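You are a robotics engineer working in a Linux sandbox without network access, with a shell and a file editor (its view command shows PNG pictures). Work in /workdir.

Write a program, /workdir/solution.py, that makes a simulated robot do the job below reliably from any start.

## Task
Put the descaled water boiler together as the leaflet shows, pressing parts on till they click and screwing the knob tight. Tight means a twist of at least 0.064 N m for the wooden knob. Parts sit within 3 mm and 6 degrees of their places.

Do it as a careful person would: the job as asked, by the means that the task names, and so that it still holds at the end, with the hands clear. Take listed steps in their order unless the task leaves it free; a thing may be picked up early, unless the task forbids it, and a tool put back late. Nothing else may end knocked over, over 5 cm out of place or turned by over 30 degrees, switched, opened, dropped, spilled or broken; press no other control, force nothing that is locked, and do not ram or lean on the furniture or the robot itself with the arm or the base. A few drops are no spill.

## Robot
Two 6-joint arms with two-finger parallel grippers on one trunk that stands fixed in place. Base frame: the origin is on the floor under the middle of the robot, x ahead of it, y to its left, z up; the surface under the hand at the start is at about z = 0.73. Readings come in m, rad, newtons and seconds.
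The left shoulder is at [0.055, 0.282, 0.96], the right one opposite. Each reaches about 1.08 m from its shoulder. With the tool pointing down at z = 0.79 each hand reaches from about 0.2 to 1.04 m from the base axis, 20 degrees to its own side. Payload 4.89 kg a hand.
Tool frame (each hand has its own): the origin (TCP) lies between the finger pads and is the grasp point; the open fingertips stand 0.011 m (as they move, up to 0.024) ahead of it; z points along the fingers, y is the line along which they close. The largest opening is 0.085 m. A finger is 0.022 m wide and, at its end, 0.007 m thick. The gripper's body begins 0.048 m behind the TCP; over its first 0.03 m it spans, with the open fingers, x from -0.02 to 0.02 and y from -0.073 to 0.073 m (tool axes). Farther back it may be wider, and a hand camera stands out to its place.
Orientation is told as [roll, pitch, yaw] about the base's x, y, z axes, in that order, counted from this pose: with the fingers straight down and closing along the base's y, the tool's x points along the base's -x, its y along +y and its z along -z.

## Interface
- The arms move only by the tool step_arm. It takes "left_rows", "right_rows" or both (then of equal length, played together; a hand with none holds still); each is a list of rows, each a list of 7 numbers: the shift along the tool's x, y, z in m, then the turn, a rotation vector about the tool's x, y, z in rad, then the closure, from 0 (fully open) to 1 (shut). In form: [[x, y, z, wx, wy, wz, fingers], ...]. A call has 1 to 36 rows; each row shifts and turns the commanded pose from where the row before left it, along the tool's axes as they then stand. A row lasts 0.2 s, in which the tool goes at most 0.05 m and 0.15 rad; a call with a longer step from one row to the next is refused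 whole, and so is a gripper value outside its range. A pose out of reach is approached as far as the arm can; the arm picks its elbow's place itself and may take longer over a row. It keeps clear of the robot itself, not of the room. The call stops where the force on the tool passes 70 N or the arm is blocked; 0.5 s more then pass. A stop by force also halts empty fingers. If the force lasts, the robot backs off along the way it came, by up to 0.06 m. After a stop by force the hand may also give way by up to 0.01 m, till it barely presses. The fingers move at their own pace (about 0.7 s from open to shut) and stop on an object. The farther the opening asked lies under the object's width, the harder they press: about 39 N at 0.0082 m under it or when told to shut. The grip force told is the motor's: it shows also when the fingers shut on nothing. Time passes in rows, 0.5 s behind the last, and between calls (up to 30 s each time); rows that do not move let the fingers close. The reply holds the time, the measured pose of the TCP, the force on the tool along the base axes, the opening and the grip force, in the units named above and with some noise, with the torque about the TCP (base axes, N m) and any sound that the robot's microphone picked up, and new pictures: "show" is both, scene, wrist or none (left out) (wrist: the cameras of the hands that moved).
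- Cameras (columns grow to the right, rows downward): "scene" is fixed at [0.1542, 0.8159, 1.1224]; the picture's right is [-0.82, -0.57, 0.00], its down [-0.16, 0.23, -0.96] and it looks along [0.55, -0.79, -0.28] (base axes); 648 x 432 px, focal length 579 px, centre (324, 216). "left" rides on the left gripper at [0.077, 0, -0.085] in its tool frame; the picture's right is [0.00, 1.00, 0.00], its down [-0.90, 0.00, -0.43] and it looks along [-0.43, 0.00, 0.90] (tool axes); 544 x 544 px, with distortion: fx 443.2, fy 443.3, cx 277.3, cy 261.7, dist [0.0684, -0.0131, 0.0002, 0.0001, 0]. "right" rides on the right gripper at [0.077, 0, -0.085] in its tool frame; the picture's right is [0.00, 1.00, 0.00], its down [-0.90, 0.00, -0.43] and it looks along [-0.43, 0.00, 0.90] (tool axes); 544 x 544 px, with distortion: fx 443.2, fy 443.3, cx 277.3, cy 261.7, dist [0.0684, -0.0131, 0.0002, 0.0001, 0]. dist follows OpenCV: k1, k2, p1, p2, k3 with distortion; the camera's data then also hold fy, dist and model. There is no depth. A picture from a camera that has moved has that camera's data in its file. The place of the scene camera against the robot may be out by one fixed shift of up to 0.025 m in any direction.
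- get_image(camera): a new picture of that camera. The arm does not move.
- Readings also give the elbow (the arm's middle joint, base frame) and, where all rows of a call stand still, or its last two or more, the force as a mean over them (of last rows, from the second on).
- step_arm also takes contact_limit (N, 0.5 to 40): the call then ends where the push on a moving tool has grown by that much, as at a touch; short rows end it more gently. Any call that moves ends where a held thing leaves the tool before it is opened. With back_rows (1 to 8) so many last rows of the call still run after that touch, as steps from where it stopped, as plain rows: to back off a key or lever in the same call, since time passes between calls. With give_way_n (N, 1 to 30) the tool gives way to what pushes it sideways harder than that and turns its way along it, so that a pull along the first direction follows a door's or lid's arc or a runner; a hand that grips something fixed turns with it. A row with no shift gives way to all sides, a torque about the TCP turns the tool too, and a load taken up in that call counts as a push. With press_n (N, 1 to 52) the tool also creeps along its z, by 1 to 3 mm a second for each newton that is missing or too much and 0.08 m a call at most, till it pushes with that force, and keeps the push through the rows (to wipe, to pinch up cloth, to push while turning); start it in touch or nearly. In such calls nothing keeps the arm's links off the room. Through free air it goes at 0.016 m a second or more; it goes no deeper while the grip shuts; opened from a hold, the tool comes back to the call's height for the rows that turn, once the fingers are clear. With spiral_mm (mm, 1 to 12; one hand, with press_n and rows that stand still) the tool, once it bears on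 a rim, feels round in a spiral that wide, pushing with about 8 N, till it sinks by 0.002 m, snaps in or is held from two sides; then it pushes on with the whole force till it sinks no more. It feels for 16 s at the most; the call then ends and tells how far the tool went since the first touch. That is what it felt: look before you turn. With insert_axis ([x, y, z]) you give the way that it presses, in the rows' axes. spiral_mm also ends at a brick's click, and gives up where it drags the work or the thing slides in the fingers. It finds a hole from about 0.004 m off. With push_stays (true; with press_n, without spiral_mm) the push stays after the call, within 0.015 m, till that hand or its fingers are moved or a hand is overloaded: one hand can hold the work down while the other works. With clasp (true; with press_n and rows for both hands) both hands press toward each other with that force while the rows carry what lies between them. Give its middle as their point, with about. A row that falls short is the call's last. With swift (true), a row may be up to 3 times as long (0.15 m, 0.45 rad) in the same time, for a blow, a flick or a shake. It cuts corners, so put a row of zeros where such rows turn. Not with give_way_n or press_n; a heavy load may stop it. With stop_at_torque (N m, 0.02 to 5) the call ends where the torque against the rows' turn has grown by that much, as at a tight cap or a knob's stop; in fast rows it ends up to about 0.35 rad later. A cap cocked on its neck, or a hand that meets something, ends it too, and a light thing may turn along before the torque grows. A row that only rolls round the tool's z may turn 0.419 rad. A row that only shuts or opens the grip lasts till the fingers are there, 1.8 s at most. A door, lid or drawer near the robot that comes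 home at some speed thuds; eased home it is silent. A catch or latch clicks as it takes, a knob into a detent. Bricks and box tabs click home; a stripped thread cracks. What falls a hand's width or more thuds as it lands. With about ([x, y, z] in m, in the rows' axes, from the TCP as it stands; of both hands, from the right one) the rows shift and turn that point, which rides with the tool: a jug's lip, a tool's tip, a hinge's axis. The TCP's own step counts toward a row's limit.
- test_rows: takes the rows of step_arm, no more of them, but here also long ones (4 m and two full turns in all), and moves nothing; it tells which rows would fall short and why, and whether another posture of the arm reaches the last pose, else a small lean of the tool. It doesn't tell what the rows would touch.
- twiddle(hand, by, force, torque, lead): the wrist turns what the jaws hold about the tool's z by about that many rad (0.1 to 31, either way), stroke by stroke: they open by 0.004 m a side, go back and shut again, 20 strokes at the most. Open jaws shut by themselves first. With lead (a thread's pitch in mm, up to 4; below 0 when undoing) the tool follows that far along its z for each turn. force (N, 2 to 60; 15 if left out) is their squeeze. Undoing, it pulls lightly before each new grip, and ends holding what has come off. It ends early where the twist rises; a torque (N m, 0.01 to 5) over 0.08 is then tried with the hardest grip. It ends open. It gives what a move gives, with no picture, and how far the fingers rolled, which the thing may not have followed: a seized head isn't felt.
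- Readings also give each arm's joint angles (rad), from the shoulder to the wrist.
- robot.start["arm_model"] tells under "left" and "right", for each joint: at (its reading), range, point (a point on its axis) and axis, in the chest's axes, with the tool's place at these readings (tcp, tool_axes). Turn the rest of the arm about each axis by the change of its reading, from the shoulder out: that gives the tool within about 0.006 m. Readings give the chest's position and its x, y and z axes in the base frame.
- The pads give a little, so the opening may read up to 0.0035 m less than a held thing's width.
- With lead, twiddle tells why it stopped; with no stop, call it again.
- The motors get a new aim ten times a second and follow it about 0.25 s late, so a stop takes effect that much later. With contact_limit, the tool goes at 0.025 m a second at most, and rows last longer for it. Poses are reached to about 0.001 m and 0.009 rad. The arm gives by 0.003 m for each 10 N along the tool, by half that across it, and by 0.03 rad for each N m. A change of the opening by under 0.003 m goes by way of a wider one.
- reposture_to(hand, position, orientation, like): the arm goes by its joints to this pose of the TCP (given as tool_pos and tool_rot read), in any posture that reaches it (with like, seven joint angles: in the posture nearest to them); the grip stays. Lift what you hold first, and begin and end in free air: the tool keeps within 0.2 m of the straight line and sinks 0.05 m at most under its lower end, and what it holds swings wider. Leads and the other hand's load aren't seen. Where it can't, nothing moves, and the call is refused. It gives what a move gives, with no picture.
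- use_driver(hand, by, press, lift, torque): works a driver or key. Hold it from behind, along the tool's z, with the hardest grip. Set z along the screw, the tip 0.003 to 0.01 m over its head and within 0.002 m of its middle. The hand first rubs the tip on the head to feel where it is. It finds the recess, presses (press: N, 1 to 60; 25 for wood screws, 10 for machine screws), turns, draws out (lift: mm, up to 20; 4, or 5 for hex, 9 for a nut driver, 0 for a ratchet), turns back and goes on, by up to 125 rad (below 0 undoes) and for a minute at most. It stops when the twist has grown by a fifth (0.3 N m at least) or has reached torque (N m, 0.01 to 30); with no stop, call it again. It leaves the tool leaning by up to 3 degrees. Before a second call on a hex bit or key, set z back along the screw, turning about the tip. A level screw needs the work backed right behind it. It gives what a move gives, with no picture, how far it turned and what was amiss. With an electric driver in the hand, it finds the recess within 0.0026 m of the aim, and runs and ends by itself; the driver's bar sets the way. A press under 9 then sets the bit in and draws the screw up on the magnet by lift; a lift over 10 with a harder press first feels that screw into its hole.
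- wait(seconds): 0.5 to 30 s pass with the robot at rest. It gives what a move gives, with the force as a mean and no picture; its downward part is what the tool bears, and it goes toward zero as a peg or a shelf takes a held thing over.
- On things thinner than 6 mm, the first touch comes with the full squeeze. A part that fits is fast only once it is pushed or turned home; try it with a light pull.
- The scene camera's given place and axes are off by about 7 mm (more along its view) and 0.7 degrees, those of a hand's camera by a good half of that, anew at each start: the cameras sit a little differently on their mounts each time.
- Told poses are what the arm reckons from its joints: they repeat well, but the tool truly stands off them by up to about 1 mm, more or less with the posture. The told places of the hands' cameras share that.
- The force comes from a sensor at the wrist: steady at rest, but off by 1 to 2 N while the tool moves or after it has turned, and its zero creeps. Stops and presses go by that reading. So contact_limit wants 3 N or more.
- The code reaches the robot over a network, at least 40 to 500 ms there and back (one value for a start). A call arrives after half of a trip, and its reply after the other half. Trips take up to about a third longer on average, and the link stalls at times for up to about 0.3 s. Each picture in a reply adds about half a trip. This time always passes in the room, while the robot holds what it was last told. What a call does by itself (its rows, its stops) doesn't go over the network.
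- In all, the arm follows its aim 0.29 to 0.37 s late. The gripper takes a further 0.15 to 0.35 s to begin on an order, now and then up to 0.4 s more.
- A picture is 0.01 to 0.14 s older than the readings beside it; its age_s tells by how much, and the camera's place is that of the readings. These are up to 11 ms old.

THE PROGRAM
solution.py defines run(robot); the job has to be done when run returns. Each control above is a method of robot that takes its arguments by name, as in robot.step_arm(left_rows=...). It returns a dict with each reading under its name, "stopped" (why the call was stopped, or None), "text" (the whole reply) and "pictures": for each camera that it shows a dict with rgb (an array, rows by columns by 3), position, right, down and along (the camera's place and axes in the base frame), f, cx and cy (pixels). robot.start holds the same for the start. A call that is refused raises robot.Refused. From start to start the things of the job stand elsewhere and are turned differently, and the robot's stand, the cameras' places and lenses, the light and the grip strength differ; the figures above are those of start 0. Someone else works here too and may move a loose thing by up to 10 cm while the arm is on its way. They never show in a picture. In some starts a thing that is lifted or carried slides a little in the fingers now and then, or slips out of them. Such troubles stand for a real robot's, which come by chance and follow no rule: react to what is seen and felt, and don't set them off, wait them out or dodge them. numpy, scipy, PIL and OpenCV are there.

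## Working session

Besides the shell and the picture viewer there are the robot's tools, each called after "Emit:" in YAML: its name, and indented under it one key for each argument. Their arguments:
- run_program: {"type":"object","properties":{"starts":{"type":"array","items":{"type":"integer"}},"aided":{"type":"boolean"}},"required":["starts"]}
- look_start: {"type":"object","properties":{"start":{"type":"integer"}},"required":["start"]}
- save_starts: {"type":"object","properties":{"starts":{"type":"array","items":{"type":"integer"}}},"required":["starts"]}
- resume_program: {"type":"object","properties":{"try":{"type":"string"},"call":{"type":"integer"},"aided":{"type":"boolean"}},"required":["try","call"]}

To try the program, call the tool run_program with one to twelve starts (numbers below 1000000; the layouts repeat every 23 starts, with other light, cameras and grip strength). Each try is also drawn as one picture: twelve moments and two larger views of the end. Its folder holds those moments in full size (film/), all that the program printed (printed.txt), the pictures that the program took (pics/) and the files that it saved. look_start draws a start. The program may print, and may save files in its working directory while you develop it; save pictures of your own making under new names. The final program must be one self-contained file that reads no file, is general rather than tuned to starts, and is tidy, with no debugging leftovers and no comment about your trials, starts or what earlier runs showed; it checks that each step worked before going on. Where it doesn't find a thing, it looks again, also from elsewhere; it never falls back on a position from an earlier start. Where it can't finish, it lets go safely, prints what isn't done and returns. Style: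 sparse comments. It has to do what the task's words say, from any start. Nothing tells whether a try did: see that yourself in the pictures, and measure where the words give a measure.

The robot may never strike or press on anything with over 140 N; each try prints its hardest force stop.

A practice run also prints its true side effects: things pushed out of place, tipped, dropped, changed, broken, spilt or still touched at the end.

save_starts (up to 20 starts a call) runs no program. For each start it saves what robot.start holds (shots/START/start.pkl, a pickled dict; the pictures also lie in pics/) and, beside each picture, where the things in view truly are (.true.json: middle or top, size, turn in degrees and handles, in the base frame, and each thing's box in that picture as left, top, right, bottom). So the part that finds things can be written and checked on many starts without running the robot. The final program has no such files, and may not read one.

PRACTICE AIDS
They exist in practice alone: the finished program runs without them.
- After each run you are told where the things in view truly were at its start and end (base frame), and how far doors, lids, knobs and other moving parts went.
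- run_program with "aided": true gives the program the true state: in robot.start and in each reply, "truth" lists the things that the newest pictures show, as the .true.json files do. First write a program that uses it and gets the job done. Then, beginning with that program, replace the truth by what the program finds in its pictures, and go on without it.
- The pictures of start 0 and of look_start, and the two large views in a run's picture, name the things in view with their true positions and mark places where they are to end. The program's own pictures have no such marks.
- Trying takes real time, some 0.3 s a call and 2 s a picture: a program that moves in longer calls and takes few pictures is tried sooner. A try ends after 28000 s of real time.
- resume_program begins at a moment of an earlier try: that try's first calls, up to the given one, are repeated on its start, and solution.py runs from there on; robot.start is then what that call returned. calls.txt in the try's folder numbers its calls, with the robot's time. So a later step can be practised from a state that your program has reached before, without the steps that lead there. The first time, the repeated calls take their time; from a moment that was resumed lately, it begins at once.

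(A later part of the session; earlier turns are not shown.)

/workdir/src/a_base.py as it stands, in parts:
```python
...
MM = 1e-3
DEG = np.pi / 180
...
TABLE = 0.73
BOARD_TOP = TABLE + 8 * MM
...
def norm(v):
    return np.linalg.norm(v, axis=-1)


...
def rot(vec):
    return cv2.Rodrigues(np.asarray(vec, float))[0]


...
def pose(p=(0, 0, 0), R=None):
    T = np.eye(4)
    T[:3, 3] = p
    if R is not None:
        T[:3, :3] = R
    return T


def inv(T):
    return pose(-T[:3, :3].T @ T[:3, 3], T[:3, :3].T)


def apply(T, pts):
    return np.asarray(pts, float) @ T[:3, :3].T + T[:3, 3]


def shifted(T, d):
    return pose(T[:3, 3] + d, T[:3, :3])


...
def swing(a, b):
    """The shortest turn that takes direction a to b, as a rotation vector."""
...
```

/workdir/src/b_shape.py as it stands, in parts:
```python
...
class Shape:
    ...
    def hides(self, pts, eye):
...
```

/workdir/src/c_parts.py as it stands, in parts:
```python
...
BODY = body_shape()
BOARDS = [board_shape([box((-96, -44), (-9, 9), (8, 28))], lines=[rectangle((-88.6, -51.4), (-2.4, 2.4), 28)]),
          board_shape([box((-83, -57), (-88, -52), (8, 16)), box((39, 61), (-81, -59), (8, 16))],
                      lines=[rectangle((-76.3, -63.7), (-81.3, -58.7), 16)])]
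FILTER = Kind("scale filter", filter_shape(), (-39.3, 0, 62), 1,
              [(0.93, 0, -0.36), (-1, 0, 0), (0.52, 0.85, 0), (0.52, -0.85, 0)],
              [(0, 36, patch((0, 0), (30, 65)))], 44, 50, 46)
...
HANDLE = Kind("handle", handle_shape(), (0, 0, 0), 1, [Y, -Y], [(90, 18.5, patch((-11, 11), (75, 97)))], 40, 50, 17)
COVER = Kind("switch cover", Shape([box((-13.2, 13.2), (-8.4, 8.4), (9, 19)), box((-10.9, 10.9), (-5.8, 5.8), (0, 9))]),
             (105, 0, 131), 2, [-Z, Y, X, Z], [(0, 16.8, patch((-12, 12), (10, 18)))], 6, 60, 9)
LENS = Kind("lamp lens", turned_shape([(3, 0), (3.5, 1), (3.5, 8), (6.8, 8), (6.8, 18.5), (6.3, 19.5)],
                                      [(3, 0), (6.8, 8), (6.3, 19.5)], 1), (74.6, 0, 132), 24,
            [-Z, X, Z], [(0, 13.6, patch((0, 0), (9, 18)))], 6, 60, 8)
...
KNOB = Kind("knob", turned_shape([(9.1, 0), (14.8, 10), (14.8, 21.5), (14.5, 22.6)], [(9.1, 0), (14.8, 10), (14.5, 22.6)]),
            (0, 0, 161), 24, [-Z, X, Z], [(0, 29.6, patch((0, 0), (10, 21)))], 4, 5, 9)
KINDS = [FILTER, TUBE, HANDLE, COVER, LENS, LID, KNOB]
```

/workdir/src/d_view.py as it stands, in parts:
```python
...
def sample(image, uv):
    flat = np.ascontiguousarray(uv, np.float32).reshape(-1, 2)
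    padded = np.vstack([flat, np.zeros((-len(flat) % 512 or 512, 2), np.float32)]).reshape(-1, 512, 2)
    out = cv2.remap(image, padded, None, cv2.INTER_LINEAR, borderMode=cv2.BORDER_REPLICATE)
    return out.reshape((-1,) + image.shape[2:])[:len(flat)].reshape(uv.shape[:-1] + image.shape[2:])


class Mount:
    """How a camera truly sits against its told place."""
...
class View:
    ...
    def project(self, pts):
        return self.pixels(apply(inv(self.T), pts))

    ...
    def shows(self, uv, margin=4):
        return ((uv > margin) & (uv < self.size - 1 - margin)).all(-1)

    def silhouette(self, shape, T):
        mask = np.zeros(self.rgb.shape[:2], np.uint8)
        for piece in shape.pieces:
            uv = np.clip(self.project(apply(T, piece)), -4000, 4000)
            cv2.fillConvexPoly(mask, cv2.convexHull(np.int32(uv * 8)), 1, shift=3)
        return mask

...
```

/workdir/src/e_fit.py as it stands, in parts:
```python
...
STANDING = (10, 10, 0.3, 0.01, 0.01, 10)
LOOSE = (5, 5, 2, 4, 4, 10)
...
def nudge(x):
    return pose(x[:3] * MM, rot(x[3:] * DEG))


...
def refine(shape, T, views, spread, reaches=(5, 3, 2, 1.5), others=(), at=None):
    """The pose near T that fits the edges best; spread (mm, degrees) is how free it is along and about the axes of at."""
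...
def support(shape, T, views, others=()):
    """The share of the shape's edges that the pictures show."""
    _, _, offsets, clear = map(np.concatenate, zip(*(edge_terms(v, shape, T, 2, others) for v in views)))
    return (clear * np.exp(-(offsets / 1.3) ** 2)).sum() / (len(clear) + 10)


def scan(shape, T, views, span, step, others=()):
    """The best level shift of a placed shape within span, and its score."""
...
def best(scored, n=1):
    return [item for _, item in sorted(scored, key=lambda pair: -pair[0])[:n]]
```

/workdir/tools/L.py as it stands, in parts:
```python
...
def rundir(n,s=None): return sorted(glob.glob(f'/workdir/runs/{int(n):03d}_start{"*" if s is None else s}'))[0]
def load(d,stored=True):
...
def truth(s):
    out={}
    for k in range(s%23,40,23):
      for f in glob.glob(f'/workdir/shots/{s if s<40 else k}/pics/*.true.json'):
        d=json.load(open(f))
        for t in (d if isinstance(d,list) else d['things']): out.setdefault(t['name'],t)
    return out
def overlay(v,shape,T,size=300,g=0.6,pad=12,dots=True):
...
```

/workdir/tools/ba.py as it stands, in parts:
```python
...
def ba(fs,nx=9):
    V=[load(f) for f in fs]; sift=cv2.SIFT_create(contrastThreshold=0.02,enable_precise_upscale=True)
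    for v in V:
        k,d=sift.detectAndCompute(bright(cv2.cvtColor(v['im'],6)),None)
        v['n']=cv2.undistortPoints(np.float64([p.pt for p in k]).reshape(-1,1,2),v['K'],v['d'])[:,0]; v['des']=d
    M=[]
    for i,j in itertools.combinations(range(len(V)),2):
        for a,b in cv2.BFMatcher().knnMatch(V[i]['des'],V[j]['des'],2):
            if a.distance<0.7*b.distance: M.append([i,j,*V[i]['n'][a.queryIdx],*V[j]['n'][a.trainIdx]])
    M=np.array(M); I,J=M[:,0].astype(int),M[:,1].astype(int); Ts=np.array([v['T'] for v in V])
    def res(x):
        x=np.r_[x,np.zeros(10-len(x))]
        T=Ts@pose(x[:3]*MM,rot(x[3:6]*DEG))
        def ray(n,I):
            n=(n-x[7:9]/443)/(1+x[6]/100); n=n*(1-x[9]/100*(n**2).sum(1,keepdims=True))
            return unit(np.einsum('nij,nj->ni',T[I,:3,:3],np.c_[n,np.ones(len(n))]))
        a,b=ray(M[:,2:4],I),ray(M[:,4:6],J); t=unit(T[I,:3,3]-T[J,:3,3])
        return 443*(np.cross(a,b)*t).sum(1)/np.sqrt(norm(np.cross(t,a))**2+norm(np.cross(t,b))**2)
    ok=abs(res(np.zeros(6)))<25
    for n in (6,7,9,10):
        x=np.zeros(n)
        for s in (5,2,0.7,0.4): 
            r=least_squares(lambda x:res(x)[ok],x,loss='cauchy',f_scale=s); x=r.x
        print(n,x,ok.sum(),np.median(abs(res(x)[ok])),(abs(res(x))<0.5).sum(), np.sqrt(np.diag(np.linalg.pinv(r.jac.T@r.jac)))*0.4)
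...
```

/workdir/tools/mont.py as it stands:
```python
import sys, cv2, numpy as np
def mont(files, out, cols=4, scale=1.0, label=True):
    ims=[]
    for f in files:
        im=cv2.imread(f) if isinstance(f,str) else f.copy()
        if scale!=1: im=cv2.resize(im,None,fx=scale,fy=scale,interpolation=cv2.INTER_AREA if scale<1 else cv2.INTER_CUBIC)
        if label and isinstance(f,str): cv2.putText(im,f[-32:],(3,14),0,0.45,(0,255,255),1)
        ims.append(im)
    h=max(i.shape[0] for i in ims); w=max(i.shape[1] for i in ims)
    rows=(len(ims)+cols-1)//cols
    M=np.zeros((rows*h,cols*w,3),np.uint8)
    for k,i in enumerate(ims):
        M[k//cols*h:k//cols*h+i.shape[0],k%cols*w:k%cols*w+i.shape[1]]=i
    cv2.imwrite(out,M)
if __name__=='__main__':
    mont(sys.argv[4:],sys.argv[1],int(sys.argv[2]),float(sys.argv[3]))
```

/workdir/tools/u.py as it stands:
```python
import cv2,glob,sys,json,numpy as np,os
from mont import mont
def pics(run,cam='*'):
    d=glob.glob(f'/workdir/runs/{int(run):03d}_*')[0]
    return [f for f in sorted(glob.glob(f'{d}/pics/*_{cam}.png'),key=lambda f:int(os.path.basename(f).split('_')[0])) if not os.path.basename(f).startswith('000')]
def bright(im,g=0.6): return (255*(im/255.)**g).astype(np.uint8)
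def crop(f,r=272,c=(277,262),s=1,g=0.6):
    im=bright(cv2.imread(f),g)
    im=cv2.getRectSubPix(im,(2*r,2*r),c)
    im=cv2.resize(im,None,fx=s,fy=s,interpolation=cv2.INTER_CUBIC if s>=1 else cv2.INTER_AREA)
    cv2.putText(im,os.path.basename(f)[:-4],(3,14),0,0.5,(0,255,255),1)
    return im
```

View /workdir/v/a.png

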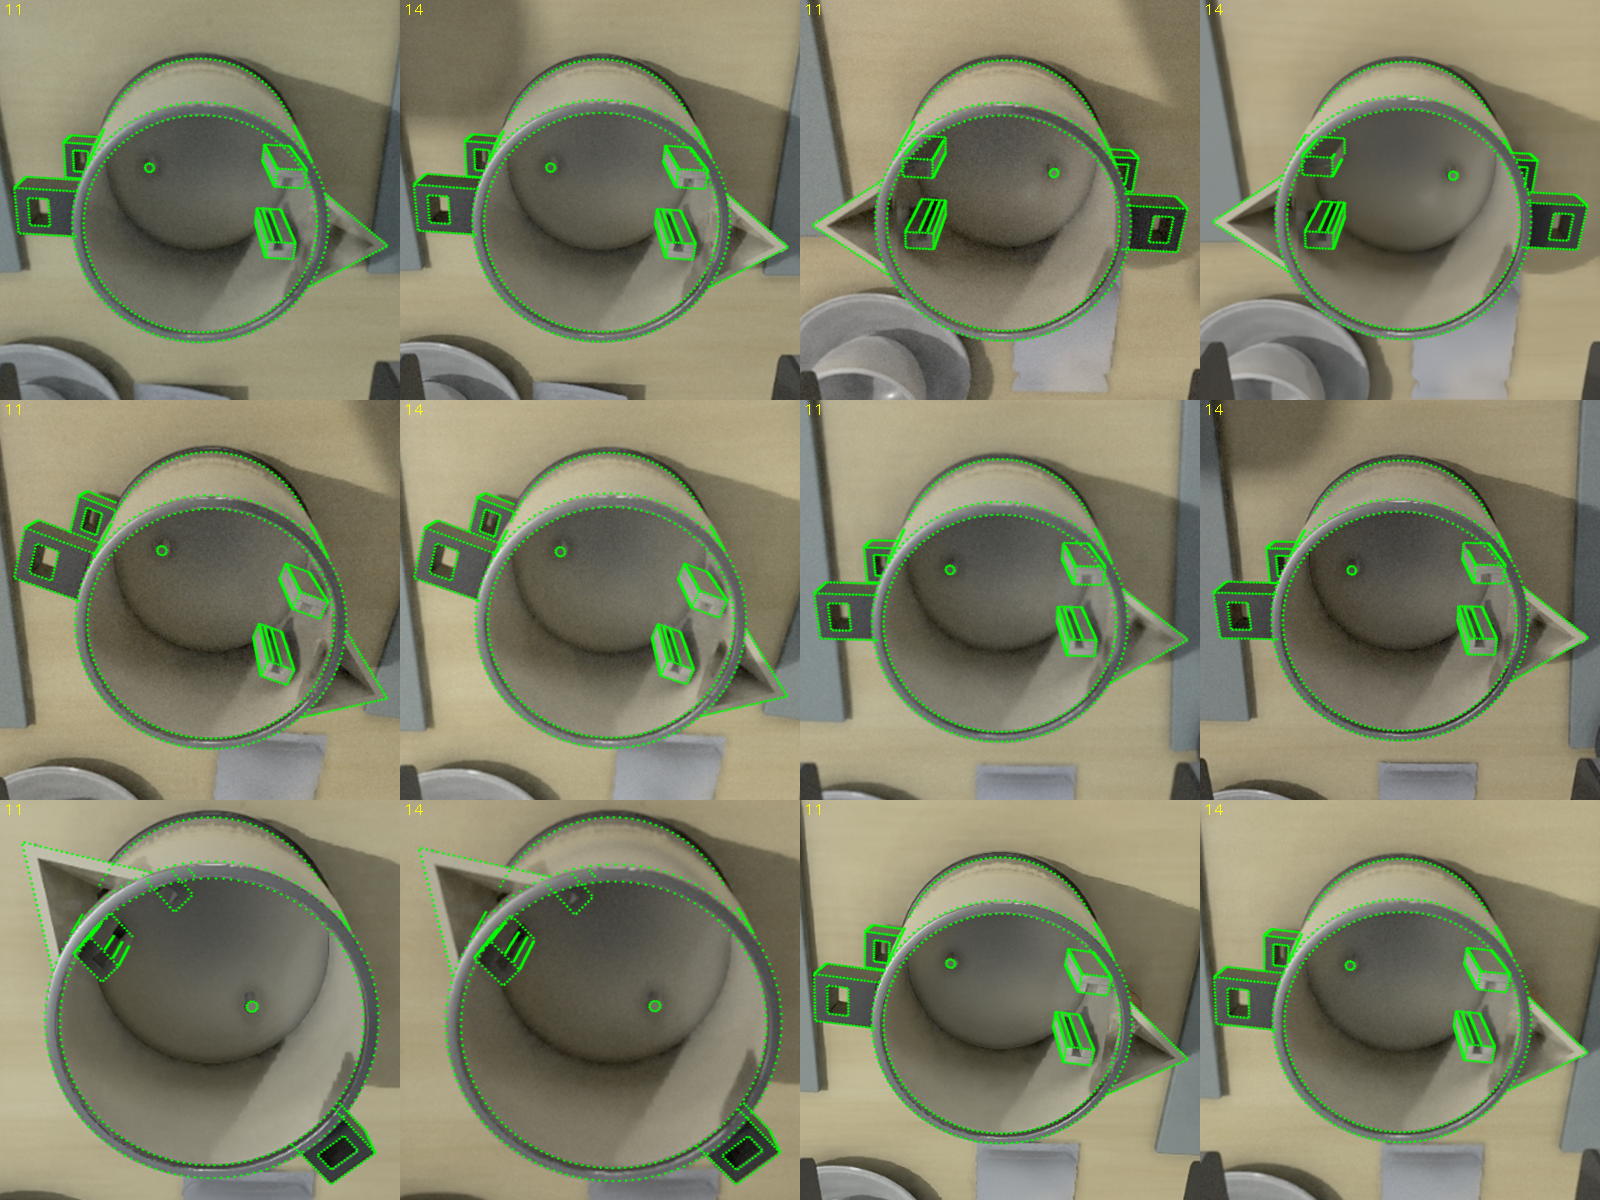

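```bash
cd /workdir && cat >> src/e_fit.py <<'E'


def resting(kind, down, yaw, xy, z):
    T = pose(R=rot(Z * yaw) @ rot(swing(down, -Z)))
    return shifted(T, [*(xy[:2] - apply(T, kind.shape.middle)[:2]), z - apply(T, kind.shape.corners)[:, 2].min()])


def identify(kind, xy, levels, views, span, others=()):
    """Tries every way the part can lie near xy; gives the best supported poses with their support."""
    fits = []
    for down in kind.rests:
        turns = 1 if kind.round and abs(down[2]) > 0.99 else 36 if kind is HANDLE else 18
        tries = [scan(kind.shape, resting(kind, down, 2 * np.pi * i / turns, xy, z), views, span, 2 * MM, others)
                 for i in range(turns) for z in levels]
        for T in best(tries, 4):
            T = refine(kind.shape, T, views, STANDING, (8, 5, 4), others)
            T = refine(kind.shape, T, views, LOOSE, (6, 4, 3, 2, 1.5), others)
            fits.append((support(kind.shape, T, views, others), T))
    return fits
E
cd tools && cat > t3.py <<'E'
from L import *
NM=dict(zip(KINDS,['scale filter','steam tube','water boiler handle','switch cover','lamp lens','water boiler lid','wooden knob']))
ims=[]; stats={}
def col(v,m):
    p=np.median(v.rgb[m>0].astype(float),0)+5; return np.log([p[0]/p[1],p[2]/p[1],p[1]])
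for s in range(1,7):
    V=load(rundir(6,s)); t=truth(s); t0=time.time()
    for v in V[:10]: t.update(v.truth)
    V[0].mount.offset,V[1].mount.offset,B=pickle.load(open(f'../v/cal{s}.pkl','rb'))
    for k in KINDS:
        c=np.array(t[NM[k]]['centre'])
        vs=[v for v in V[:10] if v.shows(v.project(c),25) and sample(v.free,v.project(c[None]))[0] and not BODY.hides(apply(inv(B),c[None]),apply(inv(B),v.eye))[0]]
        vs=sorted(vs,key=lambda v:norm(v.eye-c))[:3]
        f=identify(k,c+0.004,[TABLE if t[NM[k]]['foot_top_z'][0]<0.734 else BOARD_TOP],vs,0.012,[(BODY,B)]); f.sort(key=lambda p:-p[0]); T=f[0][1]
        other=[a for a,U in f if U[:3,2]@T[:3,2]<0.9 or (k in (FILTER,HANDLE) and U[:3,0]@T[:3,0]<0.9)]
        print(s,k.name,len(vs),round(f[0][0],2),np.round(other[:1],2),((apply(T,k.shape.middle)-c)/MM).round(1),round(np.arccos(T[2,2])/DEG),t[NM[k]]['tilt'],round(time.time()-t0,1))
        ims.append(overlay(vs[0],k.shape,T,220))
        for v in vs: stats.setdefault(k.name,[]).append(col(v,cv2.erode(v.silhouette(k.shape,T),np.ones((3,3)))*v.free))
    for nm,S in (('boiler lid board',BOARDS[0]),('boiler handle board',BOARDS[1])):
        T=pose([*t[nm]['centre'][:2],TABLE],rot(Z*(t[nm]['yaw']+90)*DEG))
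        for v in V[:10]:
            m=v.silhouette(S,T)*v.free
            if m.sum()>30000:
                stats.setdefault('board',[]).append(col(v,m)); stats.setdefault('table',[]).append(col(v,(cv2.dilate(m,np.ones((31,31)))-m)*v.free))
mont(ims,'../v/a.png',7)
for k,a in stats.items(): print(k,np.min(a,0).round(2),np.median(a,0).round(2),np.max(a,0).round(2))
E
python t3.py | sed 's/np.float64//g'
```

```text
1 scale filter 3 0.62 [0.38] [-0.4  1.8  1.6] 69 69 2.0
1 steam tube 3 0.75 [0.25] [0.2 1.3 1. ] 0 0 2.5
1 handle 3 0.67 [0.34] [ 0.9  0.2 -2.5] 89 90 4.4
1 switch cover 3 0.65 [0.51] [ 1.3 -0.5 -0.1] 10 0 5.6
1 lamp lens 3 0.65 [0.54] [-0.7  0.6 -1.3] 5 0 6.0
1 lid 3 0.68 [] [ 0.3  0.8 -0.1] 1 0 6.1
1 knob 3 0.74 [0.62] [ 0.  -0.   1.3] 2 0 6.5
2 scale filter 3 0.74 [0.6] [-0.  -0.1  0.9] 79 78 2.3
2 steam tube 3 0.69 [0.31] [-0.4 -0.4  0.9] 1 0 2.8
2 handle 3 0.6 [0.34] [ 0.9  0.1 -0.1] 90 90 5.2
2 switch cover 3 0.59 [0.48] [ 1.8 -0.4  0.2] 6 0 6.3
2 lamp lens 3 0.7 [0.51] [ 0.4 -0.1  0.4] 6 0 6.9
2 lid 3 0.74 [] [-2.3 -1.2  1.2] 0 0 7.1
2 knob 3 0.73 [0.56] [-0.6 -0.3 -0.1] 1 0 7.6
3 scale filter 3 0.74 [0.35] [ 0.4 -0.4 -0.3] 62 61 2.5
3 steam tube 3 0.78 [0.35] [-0.3 -0.3  0.3] 0 0 2.8
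3 handle 3 0.67 [0.37] [ 0.2 -0.1 -1.9] 90 90 4.9
3 switch cover 3 0.63 [0.58] [-0.1  0.7 -0.7] 91 90 6.1
3 lamp lens 3 0.66 [0.54] [ 0.1 -0.8 -0.7] 5 0 6.6
3 lid 3 0.68 [] [-0.1 -0.3 -1.1] 0 0 6.7
3 knob 3 0.81 [0.65] [ 0.5  0.3 -1.4] 2 0 7.2
4 scale filter 3 0.68 [0.41] [-0.1  0.1 -0.2] 60 61 2.1
4 steam tube 3 0.79 [0.28] [-0.6 -0.2  0.7] 0 0 2.6
4 handle 3 0.62 [0.34] [-0.4  0.4 -1.5] 89 90 5.0
4 switch cover 3 0.68 [0.45] [ 0.1  0.3 -0.4] 5 0 6.1
4 lamp lens 3 0.56 [0.52] [-1.9 -3.1  1.1] 14 91 6.5
4 lid 3 0.79 [] [-1.2  0.9 -0.2] 0 0 6.6
4 knob 3 0.76 [0.61] [-0.5  0.   0.2] 1 0 7.1
5 scale filter 3 0.66 [0.39] [-0.8  1.3 -0.5] 72 73 2.0
5 steam tube 2 0.69 [0.32] [ 0.4 -0.   0.7] 0 0 2.2
5 handle 3 0.66 [0.33] [-0.1 -0.3  0.2] 90 90 4.4
5 switch cover 3 0.67 [0.45] [ 0.2 -0.3 -0.5] 2 0 5.6
5 lamp lens 3 0.76 [0.62] [ 0.9 -0.2 -1.5] 6 0 6.1
5 lid 3 0.7 [] [-0.5  0.8 -0.9] 1 0 6.3
5 knob 2 0.68 [0.5] [-0.5  0.4  0.5] 6 0 6.6
6 scale filter 3 0.76 [0.55] [0.5 1.4 0.5] 68 69 2.3
6 steam tube 3 0.74 [0.27] [0.4 0.3 1.3] 0 0 2.7
6 handle 3 0.62 [0.35] [ 0.5 -0.4  0.9] 90 90 5.2
6 switch cover 3 0.69 [0.63] [-1.1 -0.6  1.4] 89 90 6.4
6 lamp lens 3 0.71 [0.52] [-0.1 -2.2  0.5] 4 0 6.8
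6 lid 3 0.72 [] [-1.2  0.9  0.9] 1 0 7.0
6 knob 3 0.62 [0.59] [ 0.2  1.7 -4.9] 4 180 7.6
scale filter [-0.45  0.07  3.71] [-0.29  0.18  4.19] [-0.15  0.35  4.57]
steam tube [-0.03 -0.1   4.13] [ 0.   -0.08  4.39] [ 0.03 -0.04  4.96]
handle [-0.09 -0.03  3.09] [-0.03  0.01  3.51] [0.03 0.06 3.97]
switch cover [-0.09 -0.06  3.99] [-0.03 -0.01  4.83] [0.01 0.02 5.04]
lamp lens [ 0.72 -1.13  3.43] [ 0.79 -0.97  4.13] [ 0.86 -0.64  4.26]
lid [-0.06 -0.04  2.83] [-0.03  0.    3.35] [0.   0.04 3.58]
knob [ 0.3  -0.63  3.47] [ 0.33 -0.51  4.17] [ 0.36 -0.46  4.36]
board [-0.16 -0.06  3.83] [-0.1  -0.02  4.48] [-0.03  0.02  4.7 ]
table [ 0.04 -0.39  4.11] [ 0.09 -0.34  4.78] [ 0.13 -0.2   5.  ]
```

View /workdir/v/a.png

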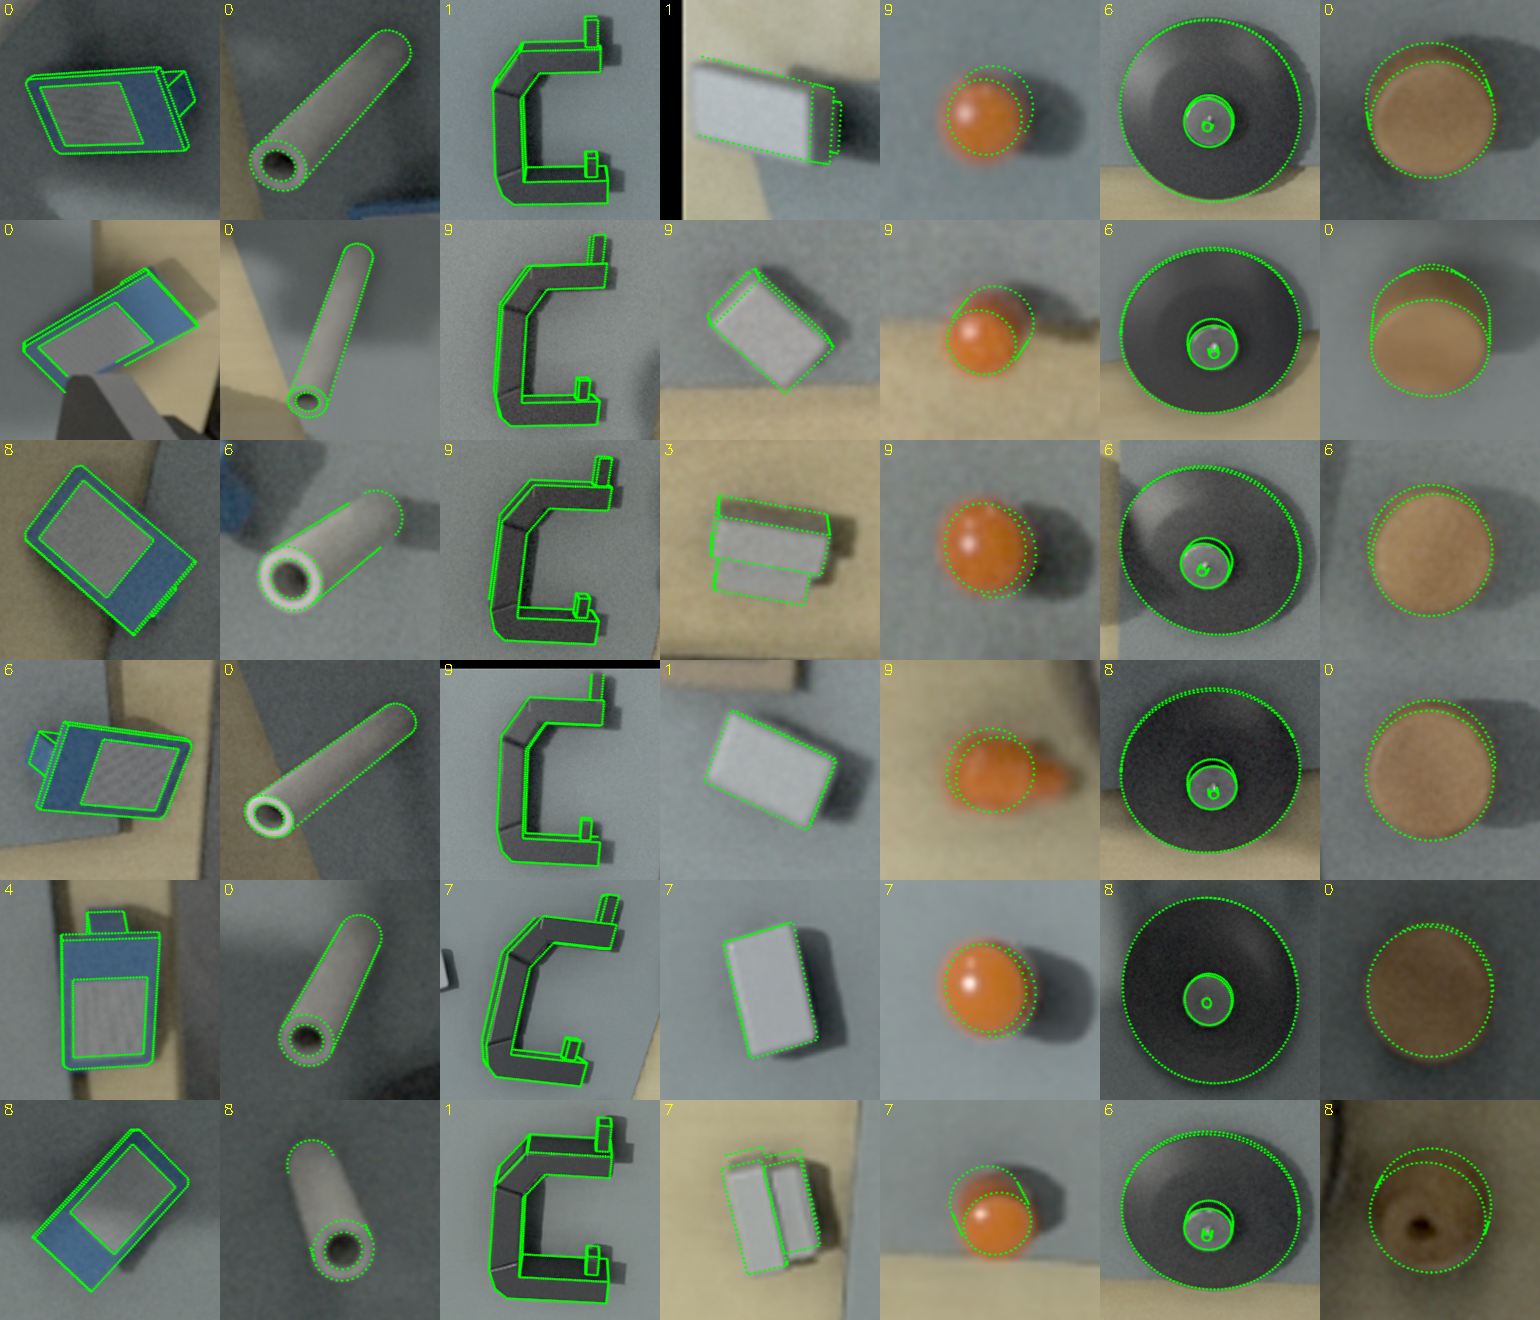

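```bash
cd /workdir/tools && cat >> L.py <<'E'
def oldviews(run):
    from u import pics
    M={'left':Mount(),'right':Mount()}
    M['left'].offset=nudge(np.array([-0.1,-4.15,6.05,0.33,-0.31,-0.35])); M['right'].offset=nudge(np.array([-3.03,-2.55,2.56,-0.04,-0.06,-0.04]))
    out={}
    for f in pics(run):
        n,c=os.path.basename(f)[:-4].split('_')
        if c in M:
            j=json.load(open(f[:-4]+'.json')); j['rgb']=cv2.imread(f)[...,::-1]
            out[int(n)]=View(j,M[c]); out[int(n)].name=n
    return out
E
cat > t4.py <<'E'
from L import *
V=oldviews(4); ims=[]
for k,T,ids in ((LENS,pose([0.6925,-0.346,0.7375]),[58,61,63]),(COVER,pose([0.6165,-0.372,0.7375],rot(101*DEG*Z)),[50,52,54]),(KNOB,pose([0.569,0.3505,0.737]),[76,79,81])):
    vs=[V[i] for i in ids]; T=refine(k.shape,T,vs,STANDING,(10,8,5,3,2))
    ims+=[overlay(v,k.shape,T,260,dots=d) for d in (0,1) for v in vs]
V=load(rundir(6,4)); V[0].mount.offset,V[1].mount.offset,B=pickle.load(open(f'../v/cal4.pkl','rb'))
vs=[V[10],V[13],V[9]]; c=np.array(truth(4)['lamp lens']['centre']); f=identify(LENS,c,[TABLE],vs,0.01); T=best([p for p in f if abs(p[1][2,2])<.5])[0]
ims+=[overlay(v,LENS.shape,T,260,dots=d) for d in (0,1) for v in vs]
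V=load(rundir(6,6)); V[0].mount.offset,V[1].mount.offset,B=pickle.load(open(f'../v/cal6.pkl','rb'))
vs=[V[12],V[15],V[8]]; c=np.array(V[8].truth['wooden knob']['centre']); f=identify(KNOB,c,[TABLE],vs,0.01); T=best([p for p in f if p[1][2,2]<-.5])[0]
ims+=[overlay(v,KNOB.shape,T,260,dots=d) for d in (0,1) for v in vs]
mont(ims,'../v/a.png',6)
E
python t4.py
```

```text
(no output)
```

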